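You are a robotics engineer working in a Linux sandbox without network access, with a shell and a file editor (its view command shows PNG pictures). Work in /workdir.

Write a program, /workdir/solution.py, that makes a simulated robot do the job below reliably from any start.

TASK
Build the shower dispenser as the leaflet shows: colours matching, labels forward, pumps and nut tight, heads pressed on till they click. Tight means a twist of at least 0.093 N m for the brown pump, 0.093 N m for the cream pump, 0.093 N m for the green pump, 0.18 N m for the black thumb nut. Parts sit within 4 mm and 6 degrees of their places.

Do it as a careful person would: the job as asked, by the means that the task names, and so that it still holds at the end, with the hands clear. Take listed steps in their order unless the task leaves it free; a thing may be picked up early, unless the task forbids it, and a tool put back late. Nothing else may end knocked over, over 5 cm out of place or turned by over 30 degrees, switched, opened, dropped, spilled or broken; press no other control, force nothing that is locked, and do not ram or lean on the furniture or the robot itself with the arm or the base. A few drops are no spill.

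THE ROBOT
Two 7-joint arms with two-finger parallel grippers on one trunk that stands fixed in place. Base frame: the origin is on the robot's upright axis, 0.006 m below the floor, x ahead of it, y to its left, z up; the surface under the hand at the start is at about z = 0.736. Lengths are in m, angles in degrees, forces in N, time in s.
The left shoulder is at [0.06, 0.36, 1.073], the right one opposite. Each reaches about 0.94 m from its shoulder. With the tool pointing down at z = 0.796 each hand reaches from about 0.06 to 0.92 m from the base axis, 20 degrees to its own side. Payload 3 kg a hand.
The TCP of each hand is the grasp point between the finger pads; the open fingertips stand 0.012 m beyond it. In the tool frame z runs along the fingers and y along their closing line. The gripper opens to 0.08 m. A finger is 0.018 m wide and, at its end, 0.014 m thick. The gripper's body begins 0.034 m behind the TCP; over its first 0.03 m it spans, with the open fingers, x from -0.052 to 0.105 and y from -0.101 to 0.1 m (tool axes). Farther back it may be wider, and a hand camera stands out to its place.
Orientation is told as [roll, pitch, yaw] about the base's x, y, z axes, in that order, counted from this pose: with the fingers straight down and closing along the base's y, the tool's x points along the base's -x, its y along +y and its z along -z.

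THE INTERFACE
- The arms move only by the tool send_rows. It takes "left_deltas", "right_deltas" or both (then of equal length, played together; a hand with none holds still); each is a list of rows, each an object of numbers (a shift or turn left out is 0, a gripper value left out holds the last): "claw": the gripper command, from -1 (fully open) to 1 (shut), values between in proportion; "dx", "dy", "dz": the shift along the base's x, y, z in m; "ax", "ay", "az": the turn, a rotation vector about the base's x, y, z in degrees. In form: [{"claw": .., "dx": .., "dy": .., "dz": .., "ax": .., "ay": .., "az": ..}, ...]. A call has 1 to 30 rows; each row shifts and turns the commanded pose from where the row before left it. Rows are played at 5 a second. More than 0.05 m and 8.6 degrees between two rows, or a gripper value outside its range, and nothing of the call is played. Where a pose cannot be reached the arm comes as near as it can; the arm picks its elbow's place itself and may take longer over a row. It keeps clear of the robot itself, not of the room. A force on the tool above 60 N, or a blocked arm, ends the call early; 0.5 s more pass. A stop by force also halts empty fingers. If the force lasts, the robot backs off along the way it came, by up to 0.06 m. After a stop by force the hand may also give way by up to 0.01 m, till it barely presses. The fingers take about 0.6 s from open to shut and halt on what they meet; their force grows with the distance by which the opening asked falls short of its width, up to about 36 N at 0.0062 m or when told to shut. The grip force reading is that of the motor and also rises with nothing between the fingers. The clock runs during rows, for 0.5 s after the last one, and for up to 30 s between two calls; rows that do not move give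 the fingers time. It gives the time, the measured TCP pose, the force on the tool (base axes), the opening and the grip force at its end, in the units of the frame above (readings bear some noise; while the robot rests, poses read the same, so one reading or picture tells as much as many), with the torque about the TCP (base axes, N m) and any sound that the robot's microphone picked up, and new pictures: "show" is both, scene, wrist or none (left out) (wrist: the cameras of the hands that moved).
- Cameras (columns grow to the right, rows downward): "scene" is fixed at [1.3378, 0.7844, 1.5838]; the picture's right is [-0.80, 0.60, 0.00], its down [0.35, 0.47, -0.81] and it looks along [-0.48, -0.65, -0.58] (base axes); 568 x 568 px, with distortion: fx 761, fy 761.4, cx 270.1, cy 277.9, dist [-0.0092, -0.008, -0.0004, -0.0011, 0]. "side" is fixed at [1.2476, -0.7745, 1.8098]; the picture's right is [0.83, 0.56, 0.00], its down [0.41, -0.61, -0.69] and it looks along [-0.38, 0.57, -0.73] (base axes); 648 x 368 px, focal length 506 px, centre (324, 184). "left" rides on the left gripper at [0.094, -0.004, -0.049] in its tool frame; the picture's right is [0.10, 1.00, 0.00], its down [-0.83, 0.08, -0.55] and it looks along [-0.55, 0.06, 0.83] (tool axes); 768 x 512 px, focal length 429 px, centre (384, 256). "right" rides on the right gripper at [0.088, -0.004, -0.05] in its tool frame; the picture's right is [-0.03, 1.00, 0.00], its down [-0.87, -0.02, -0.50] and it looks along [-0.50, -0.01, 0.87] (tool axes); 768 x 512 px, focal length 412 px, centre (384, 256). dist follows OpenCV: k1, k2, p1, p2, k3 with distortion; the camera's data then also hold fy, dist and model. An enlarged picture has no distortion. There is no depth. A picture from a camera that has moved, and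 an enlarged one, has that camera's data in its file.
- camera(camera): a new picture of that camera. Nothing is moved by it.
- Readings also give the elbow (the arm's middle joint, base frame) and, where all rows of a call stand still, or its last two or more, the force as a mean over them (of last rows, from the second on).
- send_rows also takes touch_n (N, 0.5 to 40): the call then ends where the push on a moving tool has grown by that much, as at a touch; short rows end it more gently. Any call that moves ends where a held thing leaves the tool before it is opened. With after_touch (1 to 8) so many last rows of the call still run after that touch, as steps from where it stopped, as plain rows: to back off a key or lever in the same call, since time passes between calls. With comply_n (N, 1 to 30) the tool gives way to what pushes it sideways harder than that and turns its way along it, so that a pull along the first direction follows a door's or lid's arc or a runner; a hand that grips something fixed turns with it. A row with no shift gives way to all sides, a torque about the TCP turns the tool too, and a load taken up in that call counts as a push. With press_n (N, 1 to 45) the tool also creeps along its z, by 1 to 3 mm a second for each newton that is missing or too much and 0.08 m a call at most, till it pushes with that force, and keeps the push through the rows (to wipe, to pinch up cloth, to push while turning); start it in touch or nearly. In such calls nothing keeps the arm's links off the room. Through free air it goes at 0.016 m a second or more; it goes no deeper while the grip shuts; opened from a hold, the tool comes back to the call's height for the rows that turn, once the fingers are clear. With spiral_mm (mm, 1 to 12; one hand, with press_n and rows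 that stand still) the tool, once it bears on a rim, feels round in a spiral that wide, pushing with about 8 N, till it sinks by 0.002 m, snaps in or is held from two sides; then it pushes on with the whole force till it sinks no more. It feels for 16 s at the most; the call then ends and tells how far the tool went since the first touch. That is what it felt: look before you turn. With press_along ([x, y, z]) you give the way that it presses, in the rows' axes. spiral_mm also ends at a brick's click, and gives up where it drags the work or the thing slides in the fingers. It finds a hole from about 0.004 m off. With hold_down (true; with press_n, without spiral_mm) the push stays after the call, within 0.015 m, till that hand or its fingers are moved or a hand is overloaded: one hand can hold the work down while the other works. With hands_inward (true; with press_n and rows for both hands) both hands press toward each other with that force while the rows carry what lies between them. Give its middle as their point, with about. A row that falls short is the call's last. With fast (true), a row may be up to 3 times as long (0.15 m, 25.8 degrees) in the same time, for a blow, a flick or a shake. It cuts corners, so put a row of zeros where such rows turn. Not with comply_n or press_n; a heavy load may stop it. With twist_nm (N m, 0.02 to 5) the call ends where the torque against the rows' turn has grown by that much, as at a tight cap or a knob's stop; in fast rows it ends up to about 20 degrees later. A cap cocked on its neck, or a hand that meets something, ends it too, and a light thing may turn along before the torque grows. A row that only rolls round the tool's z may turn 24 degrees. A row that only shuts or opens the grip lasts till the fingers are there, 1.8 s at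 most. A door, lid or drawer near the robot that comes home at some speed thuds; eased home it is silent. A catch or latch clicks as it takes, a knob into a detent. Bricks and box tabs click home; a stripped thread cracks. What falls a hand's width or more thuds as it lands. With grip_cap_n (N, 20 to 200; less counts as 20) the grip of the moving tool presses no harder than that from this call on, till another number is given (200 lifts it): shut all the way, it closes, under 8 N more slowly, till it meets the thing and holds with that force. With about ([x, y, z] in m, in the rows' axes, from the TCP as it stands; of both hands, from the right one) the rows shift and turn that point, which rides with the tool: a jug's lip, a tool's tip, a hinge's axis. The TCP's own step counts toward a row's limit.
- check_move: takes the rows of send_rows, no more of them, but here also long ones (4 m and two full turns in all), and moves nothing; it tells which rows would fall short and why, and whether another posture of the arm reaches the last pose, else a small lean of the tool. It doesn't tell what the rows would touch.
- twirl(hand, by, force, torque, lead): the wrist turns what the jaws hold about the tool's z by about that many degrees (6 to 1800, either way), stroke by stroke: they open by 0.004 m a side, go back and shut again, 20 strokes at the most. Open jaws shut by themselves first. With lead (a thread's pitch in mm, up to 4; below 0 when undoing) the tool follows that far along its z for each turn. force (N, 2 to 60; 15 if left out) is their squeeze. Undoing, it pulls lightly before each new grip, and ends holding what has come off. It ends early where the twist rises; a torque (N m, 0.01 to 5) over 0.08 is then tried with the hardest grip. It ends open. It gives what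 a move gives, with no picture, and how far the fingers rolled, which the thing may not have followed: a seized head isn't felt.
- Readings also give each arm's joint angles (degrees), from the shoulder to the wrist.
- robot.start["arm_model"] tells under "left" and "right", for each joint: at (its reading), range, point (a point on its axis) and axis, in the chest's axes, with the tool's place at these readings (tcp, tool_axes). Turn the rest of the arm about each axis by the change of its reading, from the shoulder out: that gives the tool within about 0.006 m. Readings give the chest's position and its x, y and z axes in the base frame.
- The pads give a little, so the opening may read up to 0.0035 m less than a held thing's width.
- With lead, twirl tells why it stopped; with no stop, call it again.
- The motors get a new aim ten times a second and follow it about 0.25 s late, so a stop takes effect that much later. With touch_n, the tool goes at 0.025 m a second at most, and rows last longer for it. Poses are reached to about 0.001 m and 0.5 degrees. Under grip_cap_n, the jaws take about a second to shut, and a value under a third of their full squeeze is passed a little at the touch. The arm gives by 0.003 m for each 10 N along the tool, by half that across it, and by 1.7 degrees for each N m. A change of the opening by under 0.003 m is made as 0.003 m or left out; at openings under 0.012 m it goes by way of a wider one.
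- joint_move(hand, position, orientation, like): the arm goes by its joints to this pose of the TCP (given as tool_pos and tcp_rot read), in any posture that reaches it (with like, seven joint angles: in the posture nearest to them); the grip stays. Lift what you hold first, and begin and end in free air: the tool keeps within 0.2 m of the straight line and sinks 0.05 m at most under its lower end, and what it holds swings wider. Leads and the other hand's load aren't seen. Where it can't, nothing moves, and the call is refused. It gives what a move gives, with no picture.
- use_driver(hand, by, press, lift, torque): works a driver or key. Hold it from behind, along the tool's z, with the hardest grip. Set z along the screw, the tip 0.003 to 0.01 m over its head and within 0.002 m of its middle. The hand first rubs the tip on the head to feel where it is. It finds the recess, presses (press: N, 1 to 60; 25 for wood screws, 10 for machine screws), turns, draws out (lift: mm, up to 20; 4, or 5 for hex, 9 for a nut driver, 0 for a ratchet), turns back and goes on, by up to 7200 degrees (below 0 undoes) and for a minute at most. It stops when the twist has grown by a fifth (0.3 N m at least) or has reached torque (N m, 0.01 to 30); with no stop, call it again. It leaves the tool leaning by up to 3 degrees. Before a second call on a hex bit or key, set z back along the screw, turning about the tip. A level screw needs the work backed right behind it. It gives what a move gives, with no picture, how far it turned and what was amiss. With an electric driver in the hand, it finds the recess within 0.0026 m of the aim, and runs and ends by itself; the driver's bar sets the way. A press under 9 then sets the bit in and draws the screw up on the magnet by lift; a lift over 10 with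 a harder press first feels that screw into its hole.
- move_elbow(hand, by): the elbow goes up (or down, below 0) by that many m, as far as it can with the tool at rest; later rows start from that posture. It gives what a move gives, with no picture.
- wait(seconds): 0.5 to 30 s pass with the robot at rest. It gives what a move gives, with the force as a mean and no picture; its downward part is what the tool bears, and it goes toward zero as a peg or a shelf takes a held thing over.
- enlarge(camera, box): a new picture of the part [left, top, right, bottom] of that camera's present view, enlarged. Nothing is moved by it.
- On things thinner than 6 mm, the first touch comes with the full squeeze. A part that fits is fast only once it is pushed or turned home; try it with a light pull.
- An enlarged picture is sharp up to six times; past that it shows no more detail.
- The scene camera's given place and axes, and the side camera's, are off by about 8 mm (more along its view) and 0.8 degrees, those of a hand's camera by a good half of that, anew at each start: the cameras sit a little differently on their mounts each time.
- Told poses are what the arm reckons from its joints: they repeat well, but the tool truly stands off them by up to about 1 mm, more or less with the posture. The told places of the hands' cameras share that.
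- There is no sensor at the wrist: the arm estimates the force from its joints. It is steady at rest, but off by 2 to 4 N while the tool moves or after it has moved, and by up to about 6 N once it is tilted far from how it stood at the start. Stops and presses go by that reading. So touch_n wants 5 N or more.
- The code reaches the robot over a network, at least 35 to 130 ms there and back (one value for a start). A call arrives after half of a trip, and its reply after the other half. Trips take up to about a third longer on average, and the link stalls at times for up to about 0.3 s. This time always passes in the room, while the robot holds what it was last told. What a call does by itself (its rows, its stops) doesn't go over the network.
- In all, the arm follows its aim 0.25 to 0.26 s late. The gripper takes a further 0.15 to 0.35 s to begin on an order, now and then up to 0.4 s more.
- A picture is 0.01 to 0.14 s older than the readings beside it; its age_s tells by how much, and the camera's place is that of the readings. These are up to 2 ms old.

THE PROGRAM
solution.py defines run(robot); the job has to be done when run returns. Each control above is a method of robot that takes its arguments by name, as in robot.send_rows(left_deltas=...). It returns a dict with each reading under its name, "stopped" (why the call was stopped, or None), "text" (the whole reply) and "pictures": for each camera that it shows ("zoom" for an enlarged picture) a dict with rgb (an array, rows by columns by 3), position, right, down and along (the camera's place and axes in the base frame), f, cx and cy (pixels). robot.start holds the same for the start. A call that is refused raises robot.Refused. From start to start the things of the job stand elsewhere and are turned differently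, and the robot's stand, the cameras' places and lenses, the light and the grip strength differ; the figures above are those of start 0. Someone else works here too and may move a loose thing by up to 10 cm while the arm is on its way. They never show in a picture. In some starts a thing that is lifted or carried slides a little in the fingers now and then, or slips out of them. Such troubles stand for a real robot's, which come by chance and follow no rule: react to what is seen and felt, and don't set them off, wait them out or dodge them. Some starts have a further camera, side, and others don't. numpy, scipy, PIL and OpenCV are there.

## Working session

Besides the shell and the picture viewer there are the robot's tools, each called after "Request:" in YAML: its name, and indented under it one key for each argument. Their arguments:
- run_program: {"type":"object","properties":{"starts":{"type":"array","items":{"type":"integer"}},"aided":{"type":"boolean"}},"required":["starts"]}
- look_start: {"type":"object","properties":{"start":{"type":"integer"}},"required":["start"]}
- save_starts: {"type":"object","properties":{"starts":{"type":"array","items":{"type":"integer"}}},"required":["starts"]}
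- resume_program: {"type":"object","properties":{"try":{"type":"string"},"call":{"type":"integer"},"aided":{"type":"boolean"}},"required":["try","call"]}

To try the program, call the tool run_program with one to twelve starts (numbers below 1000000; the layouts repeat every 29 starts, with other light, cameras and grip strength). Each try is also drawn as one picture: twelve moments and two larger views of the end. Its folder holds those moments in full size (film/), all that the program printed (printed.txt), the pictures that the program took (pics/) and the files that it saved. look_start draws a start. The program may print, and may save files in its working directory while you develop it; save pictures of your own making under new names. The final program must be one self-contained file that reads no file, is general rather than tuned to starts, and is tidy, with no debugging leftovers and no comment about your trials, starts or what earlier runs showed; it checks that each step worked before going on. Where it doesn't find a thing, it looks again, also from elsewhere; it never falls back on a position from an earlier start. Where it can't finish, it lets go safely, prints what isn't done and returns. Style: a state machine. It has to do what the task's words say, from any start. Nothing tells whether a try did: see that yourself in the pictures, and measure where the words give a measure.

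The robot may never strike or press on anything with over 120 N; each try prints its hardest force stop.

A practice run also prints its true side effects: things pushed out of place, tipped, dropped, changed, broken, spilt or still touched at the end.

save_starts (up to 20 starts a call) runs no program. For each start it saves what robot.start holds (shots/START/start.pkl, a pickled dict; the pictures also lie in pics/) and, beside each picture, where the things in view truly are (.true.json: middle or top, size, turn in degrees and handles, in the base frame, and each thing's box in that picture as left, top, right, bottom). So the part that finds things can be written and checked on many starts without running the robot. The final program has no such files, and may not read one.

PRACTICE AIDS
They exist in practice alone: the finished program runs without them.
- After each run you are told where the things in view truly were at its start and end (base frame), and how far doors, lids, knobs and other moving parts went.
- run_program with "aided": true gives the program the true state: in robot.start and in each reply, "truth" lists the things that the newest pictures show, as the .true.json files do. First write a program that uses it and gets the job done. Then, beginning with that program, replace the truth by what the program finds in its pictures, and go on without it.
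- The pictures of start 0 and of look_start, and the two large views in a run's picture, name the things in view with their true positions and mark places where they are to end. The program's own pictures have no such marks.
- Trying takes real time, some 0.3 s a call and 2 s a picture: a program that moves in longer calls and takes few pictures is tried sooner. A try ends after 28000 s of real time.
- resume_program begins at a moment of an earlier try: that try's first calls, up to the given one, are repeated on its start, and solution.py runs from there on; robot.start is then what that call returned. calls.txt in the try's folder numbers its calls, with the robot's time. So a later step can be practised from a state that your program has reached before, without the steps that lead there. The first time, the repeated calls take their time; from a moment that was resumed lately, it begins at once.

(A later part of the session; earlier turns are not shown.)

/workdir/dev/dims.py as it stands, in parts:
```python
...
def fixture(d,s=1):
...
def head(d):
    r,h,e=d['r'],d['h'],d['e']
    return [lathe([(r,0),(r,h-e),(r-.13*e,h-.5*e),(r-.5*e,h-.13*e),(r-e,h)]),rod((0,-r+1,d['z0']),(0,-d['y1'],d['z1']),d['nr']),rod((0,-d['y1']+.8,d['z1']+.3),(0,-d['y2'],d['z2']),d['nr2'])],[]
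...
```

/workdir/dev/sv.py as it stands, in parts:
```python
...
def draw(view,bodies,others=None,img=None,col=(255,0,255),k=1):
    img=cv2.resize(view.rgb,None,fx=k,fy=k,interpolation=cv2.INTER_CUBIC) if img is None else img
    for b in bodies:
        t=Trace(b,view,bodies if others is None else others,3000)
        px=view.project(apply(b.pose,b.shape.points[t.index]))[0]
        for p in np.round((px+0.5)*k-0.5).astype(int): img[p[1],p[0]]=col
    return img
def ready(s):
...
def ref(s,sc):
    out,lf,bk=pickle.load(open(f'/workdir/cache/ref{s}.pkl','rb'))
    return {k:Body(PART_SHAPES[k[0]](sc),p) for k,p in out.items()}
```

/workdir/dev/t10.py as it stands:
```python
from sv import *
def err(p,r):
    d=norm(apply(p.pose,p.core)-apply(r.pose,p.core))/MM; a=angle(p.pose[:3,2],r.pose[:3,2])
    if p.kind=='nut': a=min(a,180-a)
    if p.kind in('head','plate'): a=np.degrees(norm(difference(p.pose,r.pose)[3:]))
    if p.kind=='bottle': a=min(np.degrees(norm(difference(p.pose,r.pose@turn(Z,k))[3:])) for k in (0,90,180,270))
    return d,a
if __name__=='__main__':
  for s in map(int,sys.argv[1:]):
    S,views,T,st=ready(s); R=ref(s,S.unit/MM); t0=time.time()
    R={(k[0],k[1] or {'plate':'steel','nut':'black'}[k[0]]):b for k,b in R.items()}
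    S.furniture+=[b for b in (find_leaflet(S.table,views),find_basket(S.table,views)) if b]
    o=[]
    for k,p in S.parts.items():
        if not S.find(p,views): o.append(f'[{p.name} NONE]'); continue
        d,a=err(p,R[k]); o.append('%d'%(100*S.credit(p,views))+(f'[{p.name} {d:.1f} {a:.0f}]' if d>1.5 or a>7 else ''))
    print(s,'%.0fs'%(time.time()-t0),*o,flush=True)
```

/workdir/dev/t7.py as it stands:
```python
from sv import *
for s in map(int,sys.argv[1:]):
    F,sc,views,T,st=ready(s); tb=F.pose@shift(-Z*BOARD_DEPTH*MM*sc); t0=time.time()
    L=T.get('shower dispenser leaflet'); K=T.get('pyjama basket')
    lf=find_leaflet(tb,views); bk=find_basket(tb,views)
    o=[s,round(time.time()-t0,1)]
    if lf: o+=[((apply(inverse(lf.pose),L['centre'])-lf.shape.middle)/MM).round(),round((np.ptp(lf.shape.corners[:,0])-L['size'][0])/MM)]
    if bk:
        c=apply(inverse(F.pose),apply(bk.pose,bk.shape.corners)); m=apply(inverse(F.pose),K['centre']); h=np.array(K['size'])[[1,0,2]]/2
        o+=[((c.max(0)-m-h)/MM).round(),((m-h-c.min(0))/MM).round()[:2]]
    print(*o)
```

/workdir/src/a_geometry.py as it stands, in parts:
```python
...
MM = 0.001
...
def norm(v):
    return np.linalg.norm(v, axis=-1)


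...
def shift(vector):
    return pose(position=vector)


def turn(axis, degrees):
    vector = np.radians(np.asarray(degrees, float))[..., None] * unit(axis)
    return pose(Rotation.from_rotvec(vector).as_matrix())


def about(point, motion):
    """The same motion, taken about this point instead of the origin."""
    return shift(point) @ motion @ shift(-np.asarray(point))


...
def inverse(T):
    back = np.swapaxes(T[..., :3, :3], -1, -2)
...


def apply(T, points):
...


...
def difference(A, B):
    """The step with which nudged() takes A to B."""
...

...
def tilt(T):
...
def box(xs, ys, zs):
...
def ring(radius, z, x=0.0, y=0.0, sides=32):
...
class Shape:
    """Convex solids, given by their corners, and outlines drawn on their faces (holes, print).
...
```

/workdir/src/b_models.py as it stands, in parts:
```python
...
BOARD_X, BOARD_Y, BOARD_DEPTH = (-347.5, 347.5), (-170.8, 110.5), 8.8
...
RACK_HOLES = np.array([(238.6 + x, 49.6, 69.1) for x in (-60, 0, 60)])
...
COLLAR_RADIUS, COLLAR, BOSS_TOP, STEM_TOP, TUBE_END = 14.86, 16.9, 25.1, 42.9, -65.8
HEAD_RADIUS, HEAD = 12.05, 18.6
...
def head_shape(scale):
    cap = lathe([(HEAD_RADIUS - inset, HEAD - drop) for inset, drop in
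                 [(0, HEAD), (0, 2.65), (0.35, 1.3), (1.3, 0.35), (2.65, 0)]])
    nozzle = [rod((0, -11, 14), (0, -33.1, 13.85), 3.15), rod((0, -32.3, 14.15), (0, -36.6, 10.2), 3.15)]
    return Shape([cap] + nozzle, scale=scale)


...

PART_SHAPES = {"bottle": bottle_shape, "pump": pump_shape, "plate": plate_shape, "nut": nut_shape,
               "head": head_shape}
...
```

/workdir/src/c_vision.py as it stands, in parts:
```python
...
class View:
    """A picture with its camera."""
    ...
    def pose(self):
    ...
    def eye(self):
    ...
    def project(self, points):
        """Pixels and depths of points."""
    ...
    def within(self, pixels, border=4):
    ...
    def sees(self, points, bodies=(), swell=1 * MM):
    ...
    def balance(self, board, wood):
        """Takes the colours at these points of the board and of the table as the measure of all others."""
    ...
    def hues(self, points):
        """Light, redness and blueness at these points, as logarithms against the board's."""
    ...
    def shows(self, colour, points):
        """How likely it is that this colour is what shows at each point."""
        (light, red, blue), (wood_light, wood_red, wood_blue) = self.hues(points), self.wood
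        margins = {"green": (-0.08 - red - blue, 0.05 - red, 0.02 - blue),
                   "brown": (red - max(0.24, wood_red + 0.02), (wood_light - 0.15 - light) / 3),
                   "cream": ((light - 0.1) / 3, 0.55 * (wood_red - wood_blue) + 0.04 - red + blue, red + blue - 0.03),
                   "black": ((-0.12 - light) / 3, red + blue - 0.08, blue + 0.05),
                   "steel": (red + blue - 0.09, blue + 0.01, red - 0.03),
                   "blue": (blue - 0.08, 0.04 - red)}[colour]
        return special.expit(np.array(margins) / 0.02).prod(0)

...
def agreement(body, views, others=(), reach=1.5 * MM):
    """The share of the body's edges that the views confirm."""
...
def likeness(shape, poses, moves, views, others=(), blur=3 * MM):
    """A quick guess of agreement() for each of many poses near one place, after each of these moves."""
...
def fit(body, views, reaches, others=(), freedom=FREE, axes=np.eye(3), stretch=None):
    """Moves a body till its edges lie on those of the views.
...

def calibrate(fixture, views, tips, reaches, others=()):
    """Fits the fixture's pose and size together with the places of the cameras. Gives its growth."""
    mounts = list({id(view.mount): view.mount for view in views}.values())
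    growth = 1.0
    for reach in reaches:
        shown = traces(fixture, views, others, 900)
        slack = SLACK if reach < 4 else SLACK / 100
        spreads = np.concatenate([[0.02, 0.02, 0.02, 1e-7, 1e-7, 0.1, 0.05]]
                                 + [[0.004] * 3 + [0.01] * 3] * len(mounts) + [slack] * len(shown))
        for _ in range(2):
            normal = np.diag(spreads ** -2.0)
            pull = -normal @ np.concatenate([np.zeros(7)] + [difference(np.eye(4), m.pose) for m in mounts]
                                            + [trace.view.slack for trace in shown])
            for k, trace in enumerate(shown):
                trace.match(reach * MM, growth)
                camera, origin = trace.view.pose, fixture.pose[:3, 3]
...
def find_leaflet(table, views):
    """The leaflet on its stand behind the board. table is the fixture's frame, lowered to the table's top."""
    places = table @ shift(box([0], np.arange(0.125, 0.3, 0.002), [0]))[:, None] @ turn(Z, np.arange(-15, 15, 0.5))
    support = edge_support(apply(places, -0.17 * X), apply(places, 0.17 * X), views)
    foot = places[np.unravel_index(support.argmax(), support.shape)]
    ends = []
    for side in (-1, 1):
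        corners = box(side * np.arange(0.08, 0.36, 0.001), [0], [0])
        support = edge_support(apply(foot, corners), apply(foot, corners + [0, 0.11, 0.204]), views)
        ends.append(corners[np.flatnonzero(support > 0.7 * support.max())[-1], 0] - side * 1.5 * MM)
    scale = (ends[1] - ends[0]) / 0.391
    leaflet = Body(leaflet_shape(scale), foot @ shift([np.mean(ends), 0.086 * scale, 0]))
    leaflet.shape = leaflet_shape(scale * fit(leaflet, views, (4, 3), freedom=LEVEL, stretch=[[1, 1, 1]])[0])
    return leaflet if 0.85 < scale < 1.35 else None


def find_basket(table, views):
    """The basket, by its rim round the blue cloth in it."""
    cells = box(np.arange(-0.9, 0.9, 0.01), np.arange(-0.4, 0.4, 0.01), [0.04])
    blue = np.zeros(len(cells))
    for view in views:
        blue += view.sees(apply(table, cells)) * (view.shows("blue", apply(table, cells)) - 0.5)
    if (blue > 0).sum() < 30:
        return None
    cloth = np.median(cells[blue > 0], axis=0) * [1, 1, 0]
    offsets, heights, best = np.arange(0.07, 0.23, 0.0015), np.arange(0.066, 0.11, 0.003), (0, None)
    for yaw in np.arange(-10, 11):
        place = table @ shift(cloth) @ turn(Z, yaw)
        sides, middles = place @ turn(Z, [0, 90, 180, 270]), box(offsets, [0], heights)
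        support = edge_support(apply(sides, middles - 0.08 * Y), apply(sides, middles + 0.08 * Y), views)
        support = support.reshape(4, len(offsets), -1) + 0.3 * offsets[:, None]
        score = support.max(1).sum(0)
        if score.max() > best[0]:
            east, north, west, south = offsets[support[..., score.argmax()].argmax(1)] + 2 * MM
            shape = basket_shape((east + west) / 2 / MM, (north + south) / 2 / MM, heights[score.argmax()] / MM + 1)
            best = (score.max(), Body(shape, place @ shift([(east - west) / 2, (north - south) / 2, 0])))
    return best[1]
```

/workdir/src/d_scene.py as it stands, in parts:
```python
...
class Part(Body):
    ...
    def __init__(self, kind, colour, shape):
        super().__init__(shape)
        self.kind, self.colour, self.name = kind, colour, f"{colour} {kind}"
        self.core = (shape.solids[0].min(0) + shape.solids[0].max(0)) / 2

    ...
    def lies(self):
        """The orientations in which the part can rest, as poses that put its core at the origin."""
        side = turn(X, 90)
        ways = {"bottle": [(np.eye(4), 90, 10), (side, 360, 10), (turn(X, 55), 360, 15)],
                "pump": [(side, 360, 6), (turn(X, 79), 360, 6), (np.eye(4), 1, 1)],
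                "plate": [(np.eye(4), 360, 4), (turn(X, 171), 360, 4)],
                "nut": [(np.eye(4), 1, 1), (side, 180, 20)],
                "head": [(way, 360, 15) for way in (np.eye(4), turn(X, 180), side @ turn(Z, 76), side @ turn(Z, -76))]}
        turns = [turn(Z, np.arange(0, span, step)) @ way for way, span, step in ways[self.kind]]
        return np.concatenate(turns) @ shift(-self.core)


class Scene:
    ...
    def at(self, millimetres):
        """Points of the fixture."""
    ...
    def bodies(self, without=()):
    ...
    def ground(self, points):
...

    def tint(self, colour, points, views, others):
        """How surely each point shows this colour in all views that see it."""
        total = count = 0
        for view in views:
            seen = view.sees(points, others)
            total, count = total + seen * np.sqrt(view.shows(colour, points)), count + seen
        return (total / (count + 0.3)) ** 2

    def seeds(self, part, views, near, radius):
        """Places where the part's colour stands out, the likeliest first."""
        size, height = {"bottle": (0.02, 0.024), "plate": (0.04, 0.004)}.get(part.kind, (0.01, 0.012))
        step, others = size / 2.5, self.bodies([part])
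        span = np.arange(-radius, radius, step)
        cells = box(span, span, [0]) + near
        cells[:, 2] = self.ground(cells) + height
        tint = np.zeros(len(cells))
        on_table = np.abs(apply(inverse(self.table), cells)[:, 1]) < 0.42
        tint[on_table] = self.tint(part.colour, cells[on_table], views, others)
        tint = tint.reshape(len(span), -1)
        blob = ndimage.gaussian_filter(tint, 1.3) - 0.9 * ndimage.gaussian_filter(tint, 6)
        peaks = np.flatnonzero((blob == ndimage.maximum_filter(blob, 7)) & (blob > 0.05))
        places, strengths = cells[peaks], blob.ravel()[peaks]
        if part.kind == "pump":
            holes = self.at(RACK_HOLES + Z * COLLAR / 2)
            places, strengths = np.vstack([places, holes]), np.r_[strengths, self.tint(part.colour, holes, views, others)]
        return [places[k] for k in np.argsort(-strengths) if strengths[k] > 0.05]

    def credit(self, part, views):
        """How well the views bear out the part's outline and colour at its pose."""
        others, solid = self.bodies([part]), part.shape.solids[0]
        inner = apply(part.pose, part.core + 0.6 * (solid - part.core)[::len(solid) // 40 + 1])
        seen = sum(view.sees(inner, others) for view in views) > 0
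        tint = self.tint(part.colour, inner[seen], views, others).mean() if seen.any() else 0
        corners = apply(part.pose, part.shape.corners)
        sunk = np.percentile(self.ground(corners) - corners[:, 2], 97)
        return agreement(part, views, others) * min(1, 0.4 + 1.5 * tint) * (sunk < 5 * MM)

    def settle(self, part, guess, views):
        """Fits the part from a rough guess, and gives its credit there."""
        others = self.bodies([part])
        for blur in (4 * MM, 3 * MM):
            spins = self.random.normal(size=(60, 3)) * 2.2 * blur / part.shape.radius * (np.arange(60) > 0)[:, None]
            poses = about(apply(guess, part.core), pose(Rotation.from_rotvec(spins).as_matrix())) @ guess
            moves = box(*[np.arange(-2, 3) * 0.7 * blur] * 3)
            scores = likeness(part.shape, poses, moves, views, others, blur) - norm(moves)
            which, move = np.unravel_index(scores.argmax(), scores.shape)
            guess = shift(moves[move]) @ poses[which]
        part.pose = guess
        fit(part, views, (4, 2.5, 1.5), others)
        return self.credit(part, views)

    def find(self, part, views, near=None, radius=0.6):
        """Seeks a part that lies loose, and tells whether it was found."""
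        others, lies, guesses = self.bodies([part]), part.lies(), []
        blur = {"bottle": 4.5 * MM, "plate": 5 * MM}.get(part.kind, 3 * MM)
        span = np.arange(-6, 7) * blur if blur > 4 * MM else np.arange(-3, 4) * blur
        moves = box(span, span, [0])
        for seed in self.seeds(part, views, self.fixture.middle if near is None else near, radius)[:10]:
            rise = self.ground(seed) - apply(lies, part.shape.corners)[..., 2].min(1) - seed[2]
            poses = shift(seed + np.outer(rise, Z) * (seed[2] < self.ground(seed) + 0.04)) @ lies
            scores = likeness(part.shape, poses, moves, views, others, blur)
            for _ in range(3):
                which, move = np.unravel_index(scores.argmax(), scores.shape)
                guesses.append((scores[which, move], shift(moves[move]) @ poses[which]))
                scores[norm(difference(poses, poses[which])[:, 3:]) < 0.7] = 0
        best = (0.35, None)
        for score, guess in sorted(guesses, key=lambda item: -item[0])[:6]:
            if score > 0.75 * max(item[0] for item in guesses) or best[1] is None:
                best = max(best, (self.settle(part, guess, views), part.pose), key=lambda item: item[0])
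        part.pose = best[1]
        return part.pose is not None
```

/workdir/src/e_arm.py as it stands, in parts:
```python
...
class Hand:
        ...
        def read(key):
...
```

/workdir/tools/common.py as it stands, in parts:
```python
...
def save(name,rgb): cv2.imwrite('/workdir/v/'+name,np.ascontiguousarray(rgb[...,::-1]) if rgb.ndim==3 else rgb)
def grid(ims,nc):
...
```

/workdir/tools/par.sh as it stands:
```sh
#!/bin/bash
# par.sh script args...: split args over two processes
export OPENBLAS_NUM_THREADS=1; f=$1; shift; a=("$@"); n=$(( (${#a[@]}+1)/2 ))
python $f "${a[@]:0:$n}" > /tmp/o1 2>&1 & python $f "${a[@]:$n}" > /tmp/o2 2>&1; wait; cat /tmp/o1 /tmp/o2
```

```bash
cd /workdir && cat > dev/t11.py <<'E'
from t10 import *
ims=[]
for a in sys.argv[1:]:
    s,c,k=a.split(','); s=int(s)
    S,views,T,st=ready(s); R=ref(s,S.unit/MM)
    R={(k[0],k[1] or {'plate':'steel','nut':'black'}[k[0]]):b for k,b in R.items()}
    S.furniture+=[b for b in (find_leaflet(S.table,views),find_basket(S.table,views)) if b]
    for kk,p in S.parts.items():
        if kk==(k,c): break
        p.pose=R[kk].pose
    ctr=apply(R[k,c].pose,p.core)
    sd=S.seeds(p,views,S.fixture.middle,0.6)
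    p.pose=R[k,c].pose
    print(a,'credit %.2f ag %.2f'%(S.credit(p,views),agreement(p,views,S.bodies([p]))),'tilt %.0f'%tilt(p.pose),'seeds',[int(norm((x-ctr)[:2])/MM) for x in sd[:14]],'tint',S.tint(c,ctr[None],views,S.bodies([p])).round(2))
    n=0
    for v in views:
        q=v.project(ctr)[0].astype(int)
        if v.within(q,60) and n<3: n+=1; ims.append(draw(v,S.bodies(),k=2)[2*q[1]-100:2*q[1]+100,2*q[0]-100:2*q[0]+100])
    ims+=[ims[-1]*0]*(3-n)
save('a.png',grid(ims,9))
E
OPENBLAS_NUM_THREADS=1 python dev/t11.py 9,green,pump 14,brown,pump 14,brown,head 16,cream,pump 21,cream,pump 22,brown,pump 10,cream,head 17,cream,bottle 16,steel,plate 27,steel,plate 4,steel,plate 8,steel,plate
```

```text
9,green,pump credit 0.77 ag 0.77 tilt 1 seeds [166, 939, 465, 870, 822, 873, 443, 807, 910, 904, 943, 495, 703, 759] tint [0.06]
14,brown,pump credit 0.49 ag 0.61 tilt 0 seeds [63, 665, 62, 678, 668, 664, 268, 176, 666, 670, 81, 74, 264, 100] tint [0.02]
14,brown,head credit 0.51 ag 0.72 tilt 0 seeds [564, 545, 548, 576, 460, 359, 599, 620, 316, 471, 305, 319, 592, 428] tint [0.22]
16,cream,pump credit 0.77 ag 0.77 tilt 87 seeds [107, 119, 100, 86, 76, 85, 102, 75, 489, 72, 315, 120, 203, 140] tint [0.83]
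21,cream,pump credit 0.81 ag 0.81 tilt 88 seeds [221, 553, 408, 570, 276, 165, 169, 252, 220, 55, 68, 296, 443, 534] tint [0.47]
22,brown,pump credit 0.77 ag 0.80 tilt 90 seeds [265, 126, 160, 631, 504, 493, 622, 624, 657, 639, 495, 196, 215, 293] tint [0.25]
10,cream,head credit 0.71 ag 0.71 tilt 23 seeds [1, 321, 458, 375, 377, 482, 390, 400, 367, 415, 401, 436, 382, 383] tint [0.86]
17,cream,bottle credit 0.69 ag 0.72 tilt 1 seeds [361, 496, 436, 101, 239, 479, 179, 432, 49, 352, 385, 520, 134, 291] tint [0.45]
16,steel,plate credit 0.74 ag 0.74 tilt 1 seeds [40, 407, 322, 506, 567, 704, 361, 600, 478, 558, 399, 425, 330] tint [0.]
27,steel,plate credit 0.74 ag 0.74 tilt 1 seeds [55, 621, 489, 357, 510, 393, 573, 503] tint [0.65]
4,steel,plate credit 0.81 ag 0.81 tilt 1 seeds [50, 585, 312, 367, 566, 295, 405, 345] tint [0.73]
8,steel,plate credit 0.73 ag 0.76 tilt 1 seeds [47, 64, 510, 666, 565, 484, 328, 331] tint [0.35]
```

View /workdir/v/a.png

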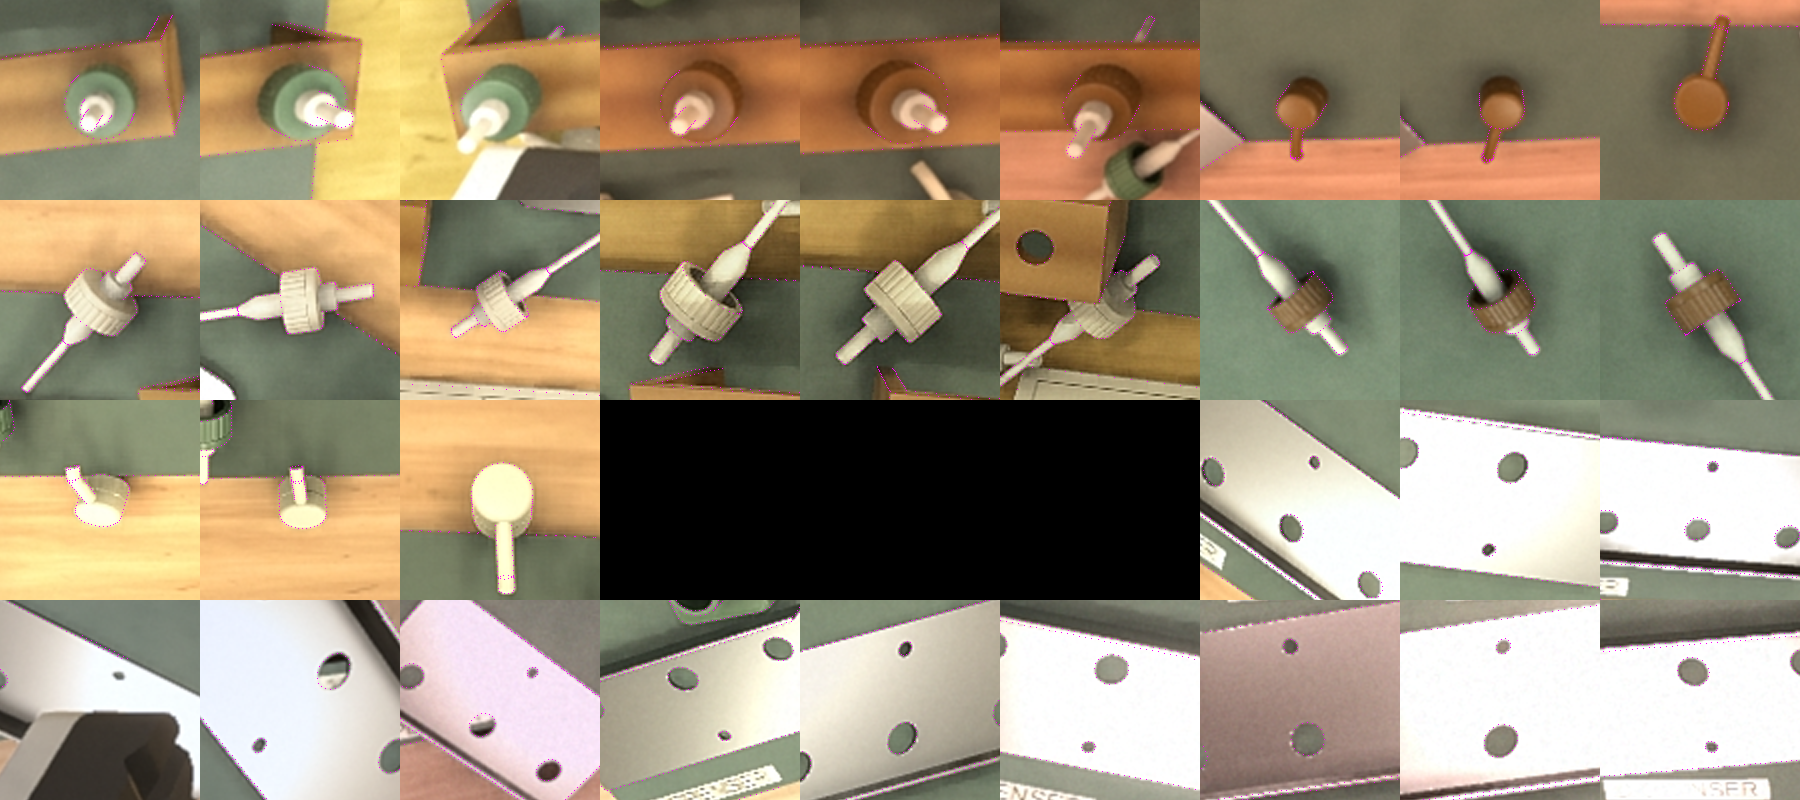

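```bash
cd /workdir && python - <<'E'
s=open('src/c_vision.py').read()
s=s.replace('''(red - max(0.24, wood_red + 0.02), (wood_light - 0.15 - light) / 3)''','''(red - max(0.2, wood_red - 0.03), (wood_light - 0.15 - light) / 3)''')
s=s.replace('''"steel": (red + blue - 0.09, blue + 0.01, red - 0.03)''','''"steel": (red + blue - 0.07, blue + 0.04, red - 0.02)''')
s=s.replace('''def calibrate(fixture, views, tips, reaches, others=()):
    """Fits the fixture's pose and size together with the places of the cameras. Gives its growth."""
''','''def calibrate(fixture, views, tips, reaches, others=()):
    """Fits the places of the cameras and, given fingertips to go by, the fixture's pose and size. Gives its growth."""
''').replace("[[0.02, 0.02, 0.02, 1e-7, 1e-7, 0.1, 0.05]]","[[0.02, 0.02, 0.02, 1e-7, 1e-7, 0.1, 0.05] if tips else [1e-7] * 7]")
s=s.replace('''        support = support.reshape(4, len(offsets), -1) + 0.3 * offsets[:, None]
''','''        likely = np.abs(offsets - np.array([0.12, 0.155, 0.12, 0.155])[:, None]) < 0.04
        support = (support.reshape(4, len(offsets), -1) + 0.3 * offsets[:, None]) * likely[..., None]
''').replace("np.arange(0.07, 0.23, 0.0015), np.arange(0.066, 0.11, 0.003)","np.arange(0.08, 0.2, 0.0015), np.arange(0.072, 0.105, 0.002)")
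s=s.replace('''        ends.append(corners[np.flatnonzero(support > 0.7 * support.max())[-1], 0] - side * 1.5 * MM)''','''        ends.append(corners[np.flatnonzero(support > 0.55 * support.max())[-1], 0] - side * 1.5 * MM)''')
open('src/c_vision.py','w').write(s)
s=open('src/b_models.py').read()
s=s.replace("return Shape([cap] + nozzle, scale=scale)","return Shape([cap] + nozzle, [(ring(3.3, 0, sides=12), -Z)], scale)")
open('src/b_models.py','w').write(s)
s=open('src/d_scene.py').read()
s=s.replace('''    def tint(self, colour, points, views, others):''','''    def tint(self, colour, points, views, others, doubt=0.1):''').replace("(count + 0.3)) ** 2","(count + doubt)) ** 2")
i=s.index("        on_table = np.abs"); j=s.index("    def credit(")
s=s[:i]+'''        local = np.abs(apply(inverse(self.table), cells)[:, :2]) / [0.42, 0.26]
        remoteness = np.clip(local.max(1), 1, None)
        close = remoteness < 1.7
        tint[close] = self.tint(part.colour, cells[close], views, others, 1.0)
        tint = tint.reshape(len(span), -1)
        blob = ndimage.gaussian_filter(tint, 1.3) - 0.9 * ndimage.gaussian_filter(tint, 5)
        peaks = np.flatnonzero((blob == ndimage.maximum_filter(blob, 7)) & (blob > 0.025))
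        seeds = list(cells[peaks[np.argsort(-blob.ravel()[peaks] / remoteness[peaks] ** 3)]])
        return seeds[:1] + list(self.at(RACK_HOLES + Z * COLLAR / 2)) * (part.kind == "pump") + seeds[1:24]

'''+s[j:]
i=s.index("        part.pose = guess\n")
s=s[:i]+'''        part.pose = guess
        fit(part, views, (4, 2.5, 1.5), others)
        if part.kind == "head" and self.bore_shows(part, views) == (tilt(part.pose) < 90) and abs(part.pose[2, 2]) > 0.7:
            part.pose = part.pose @ about(part.core, turn(Y, 180))
            fit(part, views, (4, 2.5, 1.5), others)
        return self.credit(part, views)

    def bore_shows(self, head, views):
        """Whether the upper end of a head is dark in its middle, as its underside is."""
        end = (HEAD + 0.5 if tilt(head.pose) < 90 else -0.5)
        points = apply(head.pose, np.vstack([ring(1, end, sides=8), ring(7, end, sides=8)]) * self.unit)
        lights = [view.hues(points)[0] for view in views if view.sees(points, self.bodies(), 0).all()]
        return sum(np.median(light[8:]) - light[:8].mean() - 0.2 for light in lights) > 0

    def guesses(self, part, seed, views):
        """The three best poses for a part that rests near the seed, each with its score."""
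        lies, found = part.lies(), []
        blur, count = {"bottle": (4.5 * MM, 7), "plate": (5 * MM, 14)}.get(part.kind, (3 * MM, 4))
        moves = box(*[np.arange(-count, count + 1) * blur] * 2, [0])
        rise = self.ground(seed) - apply(lies, part.shape.corners)[..., 2].min(1) - seed[2]
        poses = shift(seed + np.outer(rise, Z)) @ lies
        if seed[2] > self.ground(seed) + 0.04:
            poses = shift(seed - part.core)[None]
        scores = likeness(part.shape, poses, moves, views, self.bodies([part]), blur)
        for _ in range(3):
            which, move = np.unravel_index(scores.argmax(), scores.shape)
            found.append((scores[which, move], shift(moves[move]) @ poses[which]))
            scores[norm(difference(poses, poses[which])[:, 3:]) < 0.7] = 0
        return found

    def find(self, part, views, near=None, radius=0.65):
        """Seeks a part that lies loose, and tells whether it was found."""
        seeds = self.seeds(part, views, self.fixture.middle if near is None else near, radius)
        best = (0.7 * part.clarity, None)
        for first in range(0, len(seeds), 4):
            guesses = [guess for seed in seeds[first:first + 4] for guess in self.guesses(part, seed, views)]
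            guesses.sort(key=lambda guess: -guess[0])
            for score, guess in guesses[:4]:
                if score > max(0.8 * guesses[0][0], 0.2):
                    best = max(best, (self.settle(part, guess, views), part.pose), key=lambda item: item[0])
            if best[0] > part.clarity:
                break
        part.pose = best[1]
        return part.pose is not None
'''
s=s.replace('''        self.core = (shape''','''        self.clarity = 0.45 if self.name == "green head" else 0.62
        self.core = (shape''')
s=s.replace('''"head": [(way, 360, 15) for way in (np.eye(4), turn(X, 180), side @ turn(Z, 76), side @ turn(Z, -76))]}''','''"head": [(way, 360, 15) for way in [*turn(X, [0, -25, 25, 180]), *side @ turn(Z, [-76, 76])]]}''')
open('src/d_scene.py','w').write(s)
s=open('src/b_models.py').read()
s=s.replace('''{"bottle": bottle_shape, "pump": pump_shape, "plate": plate_shape,''','''{"plate": plate_shape, "bottle": bottle_shape, "pump": pump_shape,''')
open('src/b_models.py','w').write(s)
s=open('dev/t7.py').read()
s=s.replace("F,sc,views,T,st=ready(s); tb=F.pose@shift(-Z*BOARD_DEPTH*MM*sc);","S,views,T,st=ready(s); F=S.fixture; tb=S.table; v=View(st['pictures']['scene']); calibrate(F,[v],[],(35,25,18,12,8,5,4)); S.balance(v); views.append(v); print('%.2f'%agreement(F,[v],reach=0.004),end=' ');")
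open('dev/t7.py','w').write(s)
E
tools/par.sh dev/t7.py $(seq 0 28) | tr -d '.' | tr -s ' ' | paste - -;  tools/par.sh dev/t10.py $(seq 0 28) | grep '\['
```

```text
078 0 26 [-0 -2 -2] 1 [ 4 -2 4] [-0 -0]	078 1 26 [ 1 -3 -2] 1 [1 1 2] [2 2]
074 2 26 [-4 -4 -4] 6 [ 1 -1 2] [-2 -0]	033 3 26 [-0 -5 -3] 0 [-3 9 -2] [4 1]
075 4 26 [-0 -2 -2] 0 [3 0 4] [-10 -0]	074 5 26 [-4 -5 -4] 7 [ 2 30 0] [-0 -1]
067 6 26 [-1 -4 -1] 2 [-2 7 -3] [3 1]	072 7 26 [ 0 -2 -2] -1 [ 3 -6 4] [54 0]
076 8 26 [-1 -5 -3] 4 [3 1 2] [-3 3]	067 9 25 [-0 -2 -2] 0 [ 3 -0 4] [-1 0]
065 10 25 [-3 -4 -4] 5 [3 2 5] [-1 -1]	073 11 26 [ 2 -4 -4] 0 [1 3 4] [44 -0]
065 12 26 [-2 -2 -2] 3 [ 2 -2 1] [-1 1]	072 13 25 [-0 -4 -1] 0 [-1 5 -2] [9 1]
069 14 25 [-0 -1 -2] 0 [ 2 -2 1] [-1 2]	070 15 26 [ 1 -2 -2] 3 [ 3 -2 5] [-0 1]
077 16 26 [-3 -5 -4] 6 [3 1 2] [-1 2]	073 17 26 [-1 -5 -3] 4 [ 3 -1 5] [-3 1]
073 18 26 [ 1 -4 -2] 2 [2 2 2] [-1 -1]	077 19 26 [-7 -6 -6] 14 [ 2 17 1] [-1 2]
074 20 26 [-1 -2 -1] -1 [1 1 1] [-0 -1]	070 21 26 [ 0 -2 -2] 0 [2 2 2] [ 2 -0]
064 22 25 [-1 -3 -2] 1 [-1 5 -2] [2 1]	074 23 25 [-1 -4 -2] 3 [ 1 16 2] [-1 2]
079 24 26 [-1 -3 -1] 1 [-3 34 1] [-0 -1]	075 25 26 [-3 -5 -4] 6 [1022 278 4] [-988 -254]
067 26 25 [ 0 -0 -1] 2 [2 2 1] [38 -1]	068 27 25 [-2 -4 -4] 5 [2 0 1] [2 3]
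072 28 25 [-3 -4 -3] 5 [2 2 1] [-1 3]	
4 20s 80 78 84 70 79 74 69 76 78 73 59[green head 0.1 108]
9 22s 76 78 79 69 76 [cream pump NONE] 75 75 67 78 50
10 20s 81 80 72[cream bottle 637.7 75] 56 75 79 74 77 75 71 49
16 26s 76 80 78 67 77 77 76 66 [brown head NONE] 77 49
17 17s 80 78 62[cream bottle 341.5 93] 71 80 74 74 72 69 76 49
21 24s 85 78 88 73 81 [cream pump NONE] 72 80 72 82 49
```

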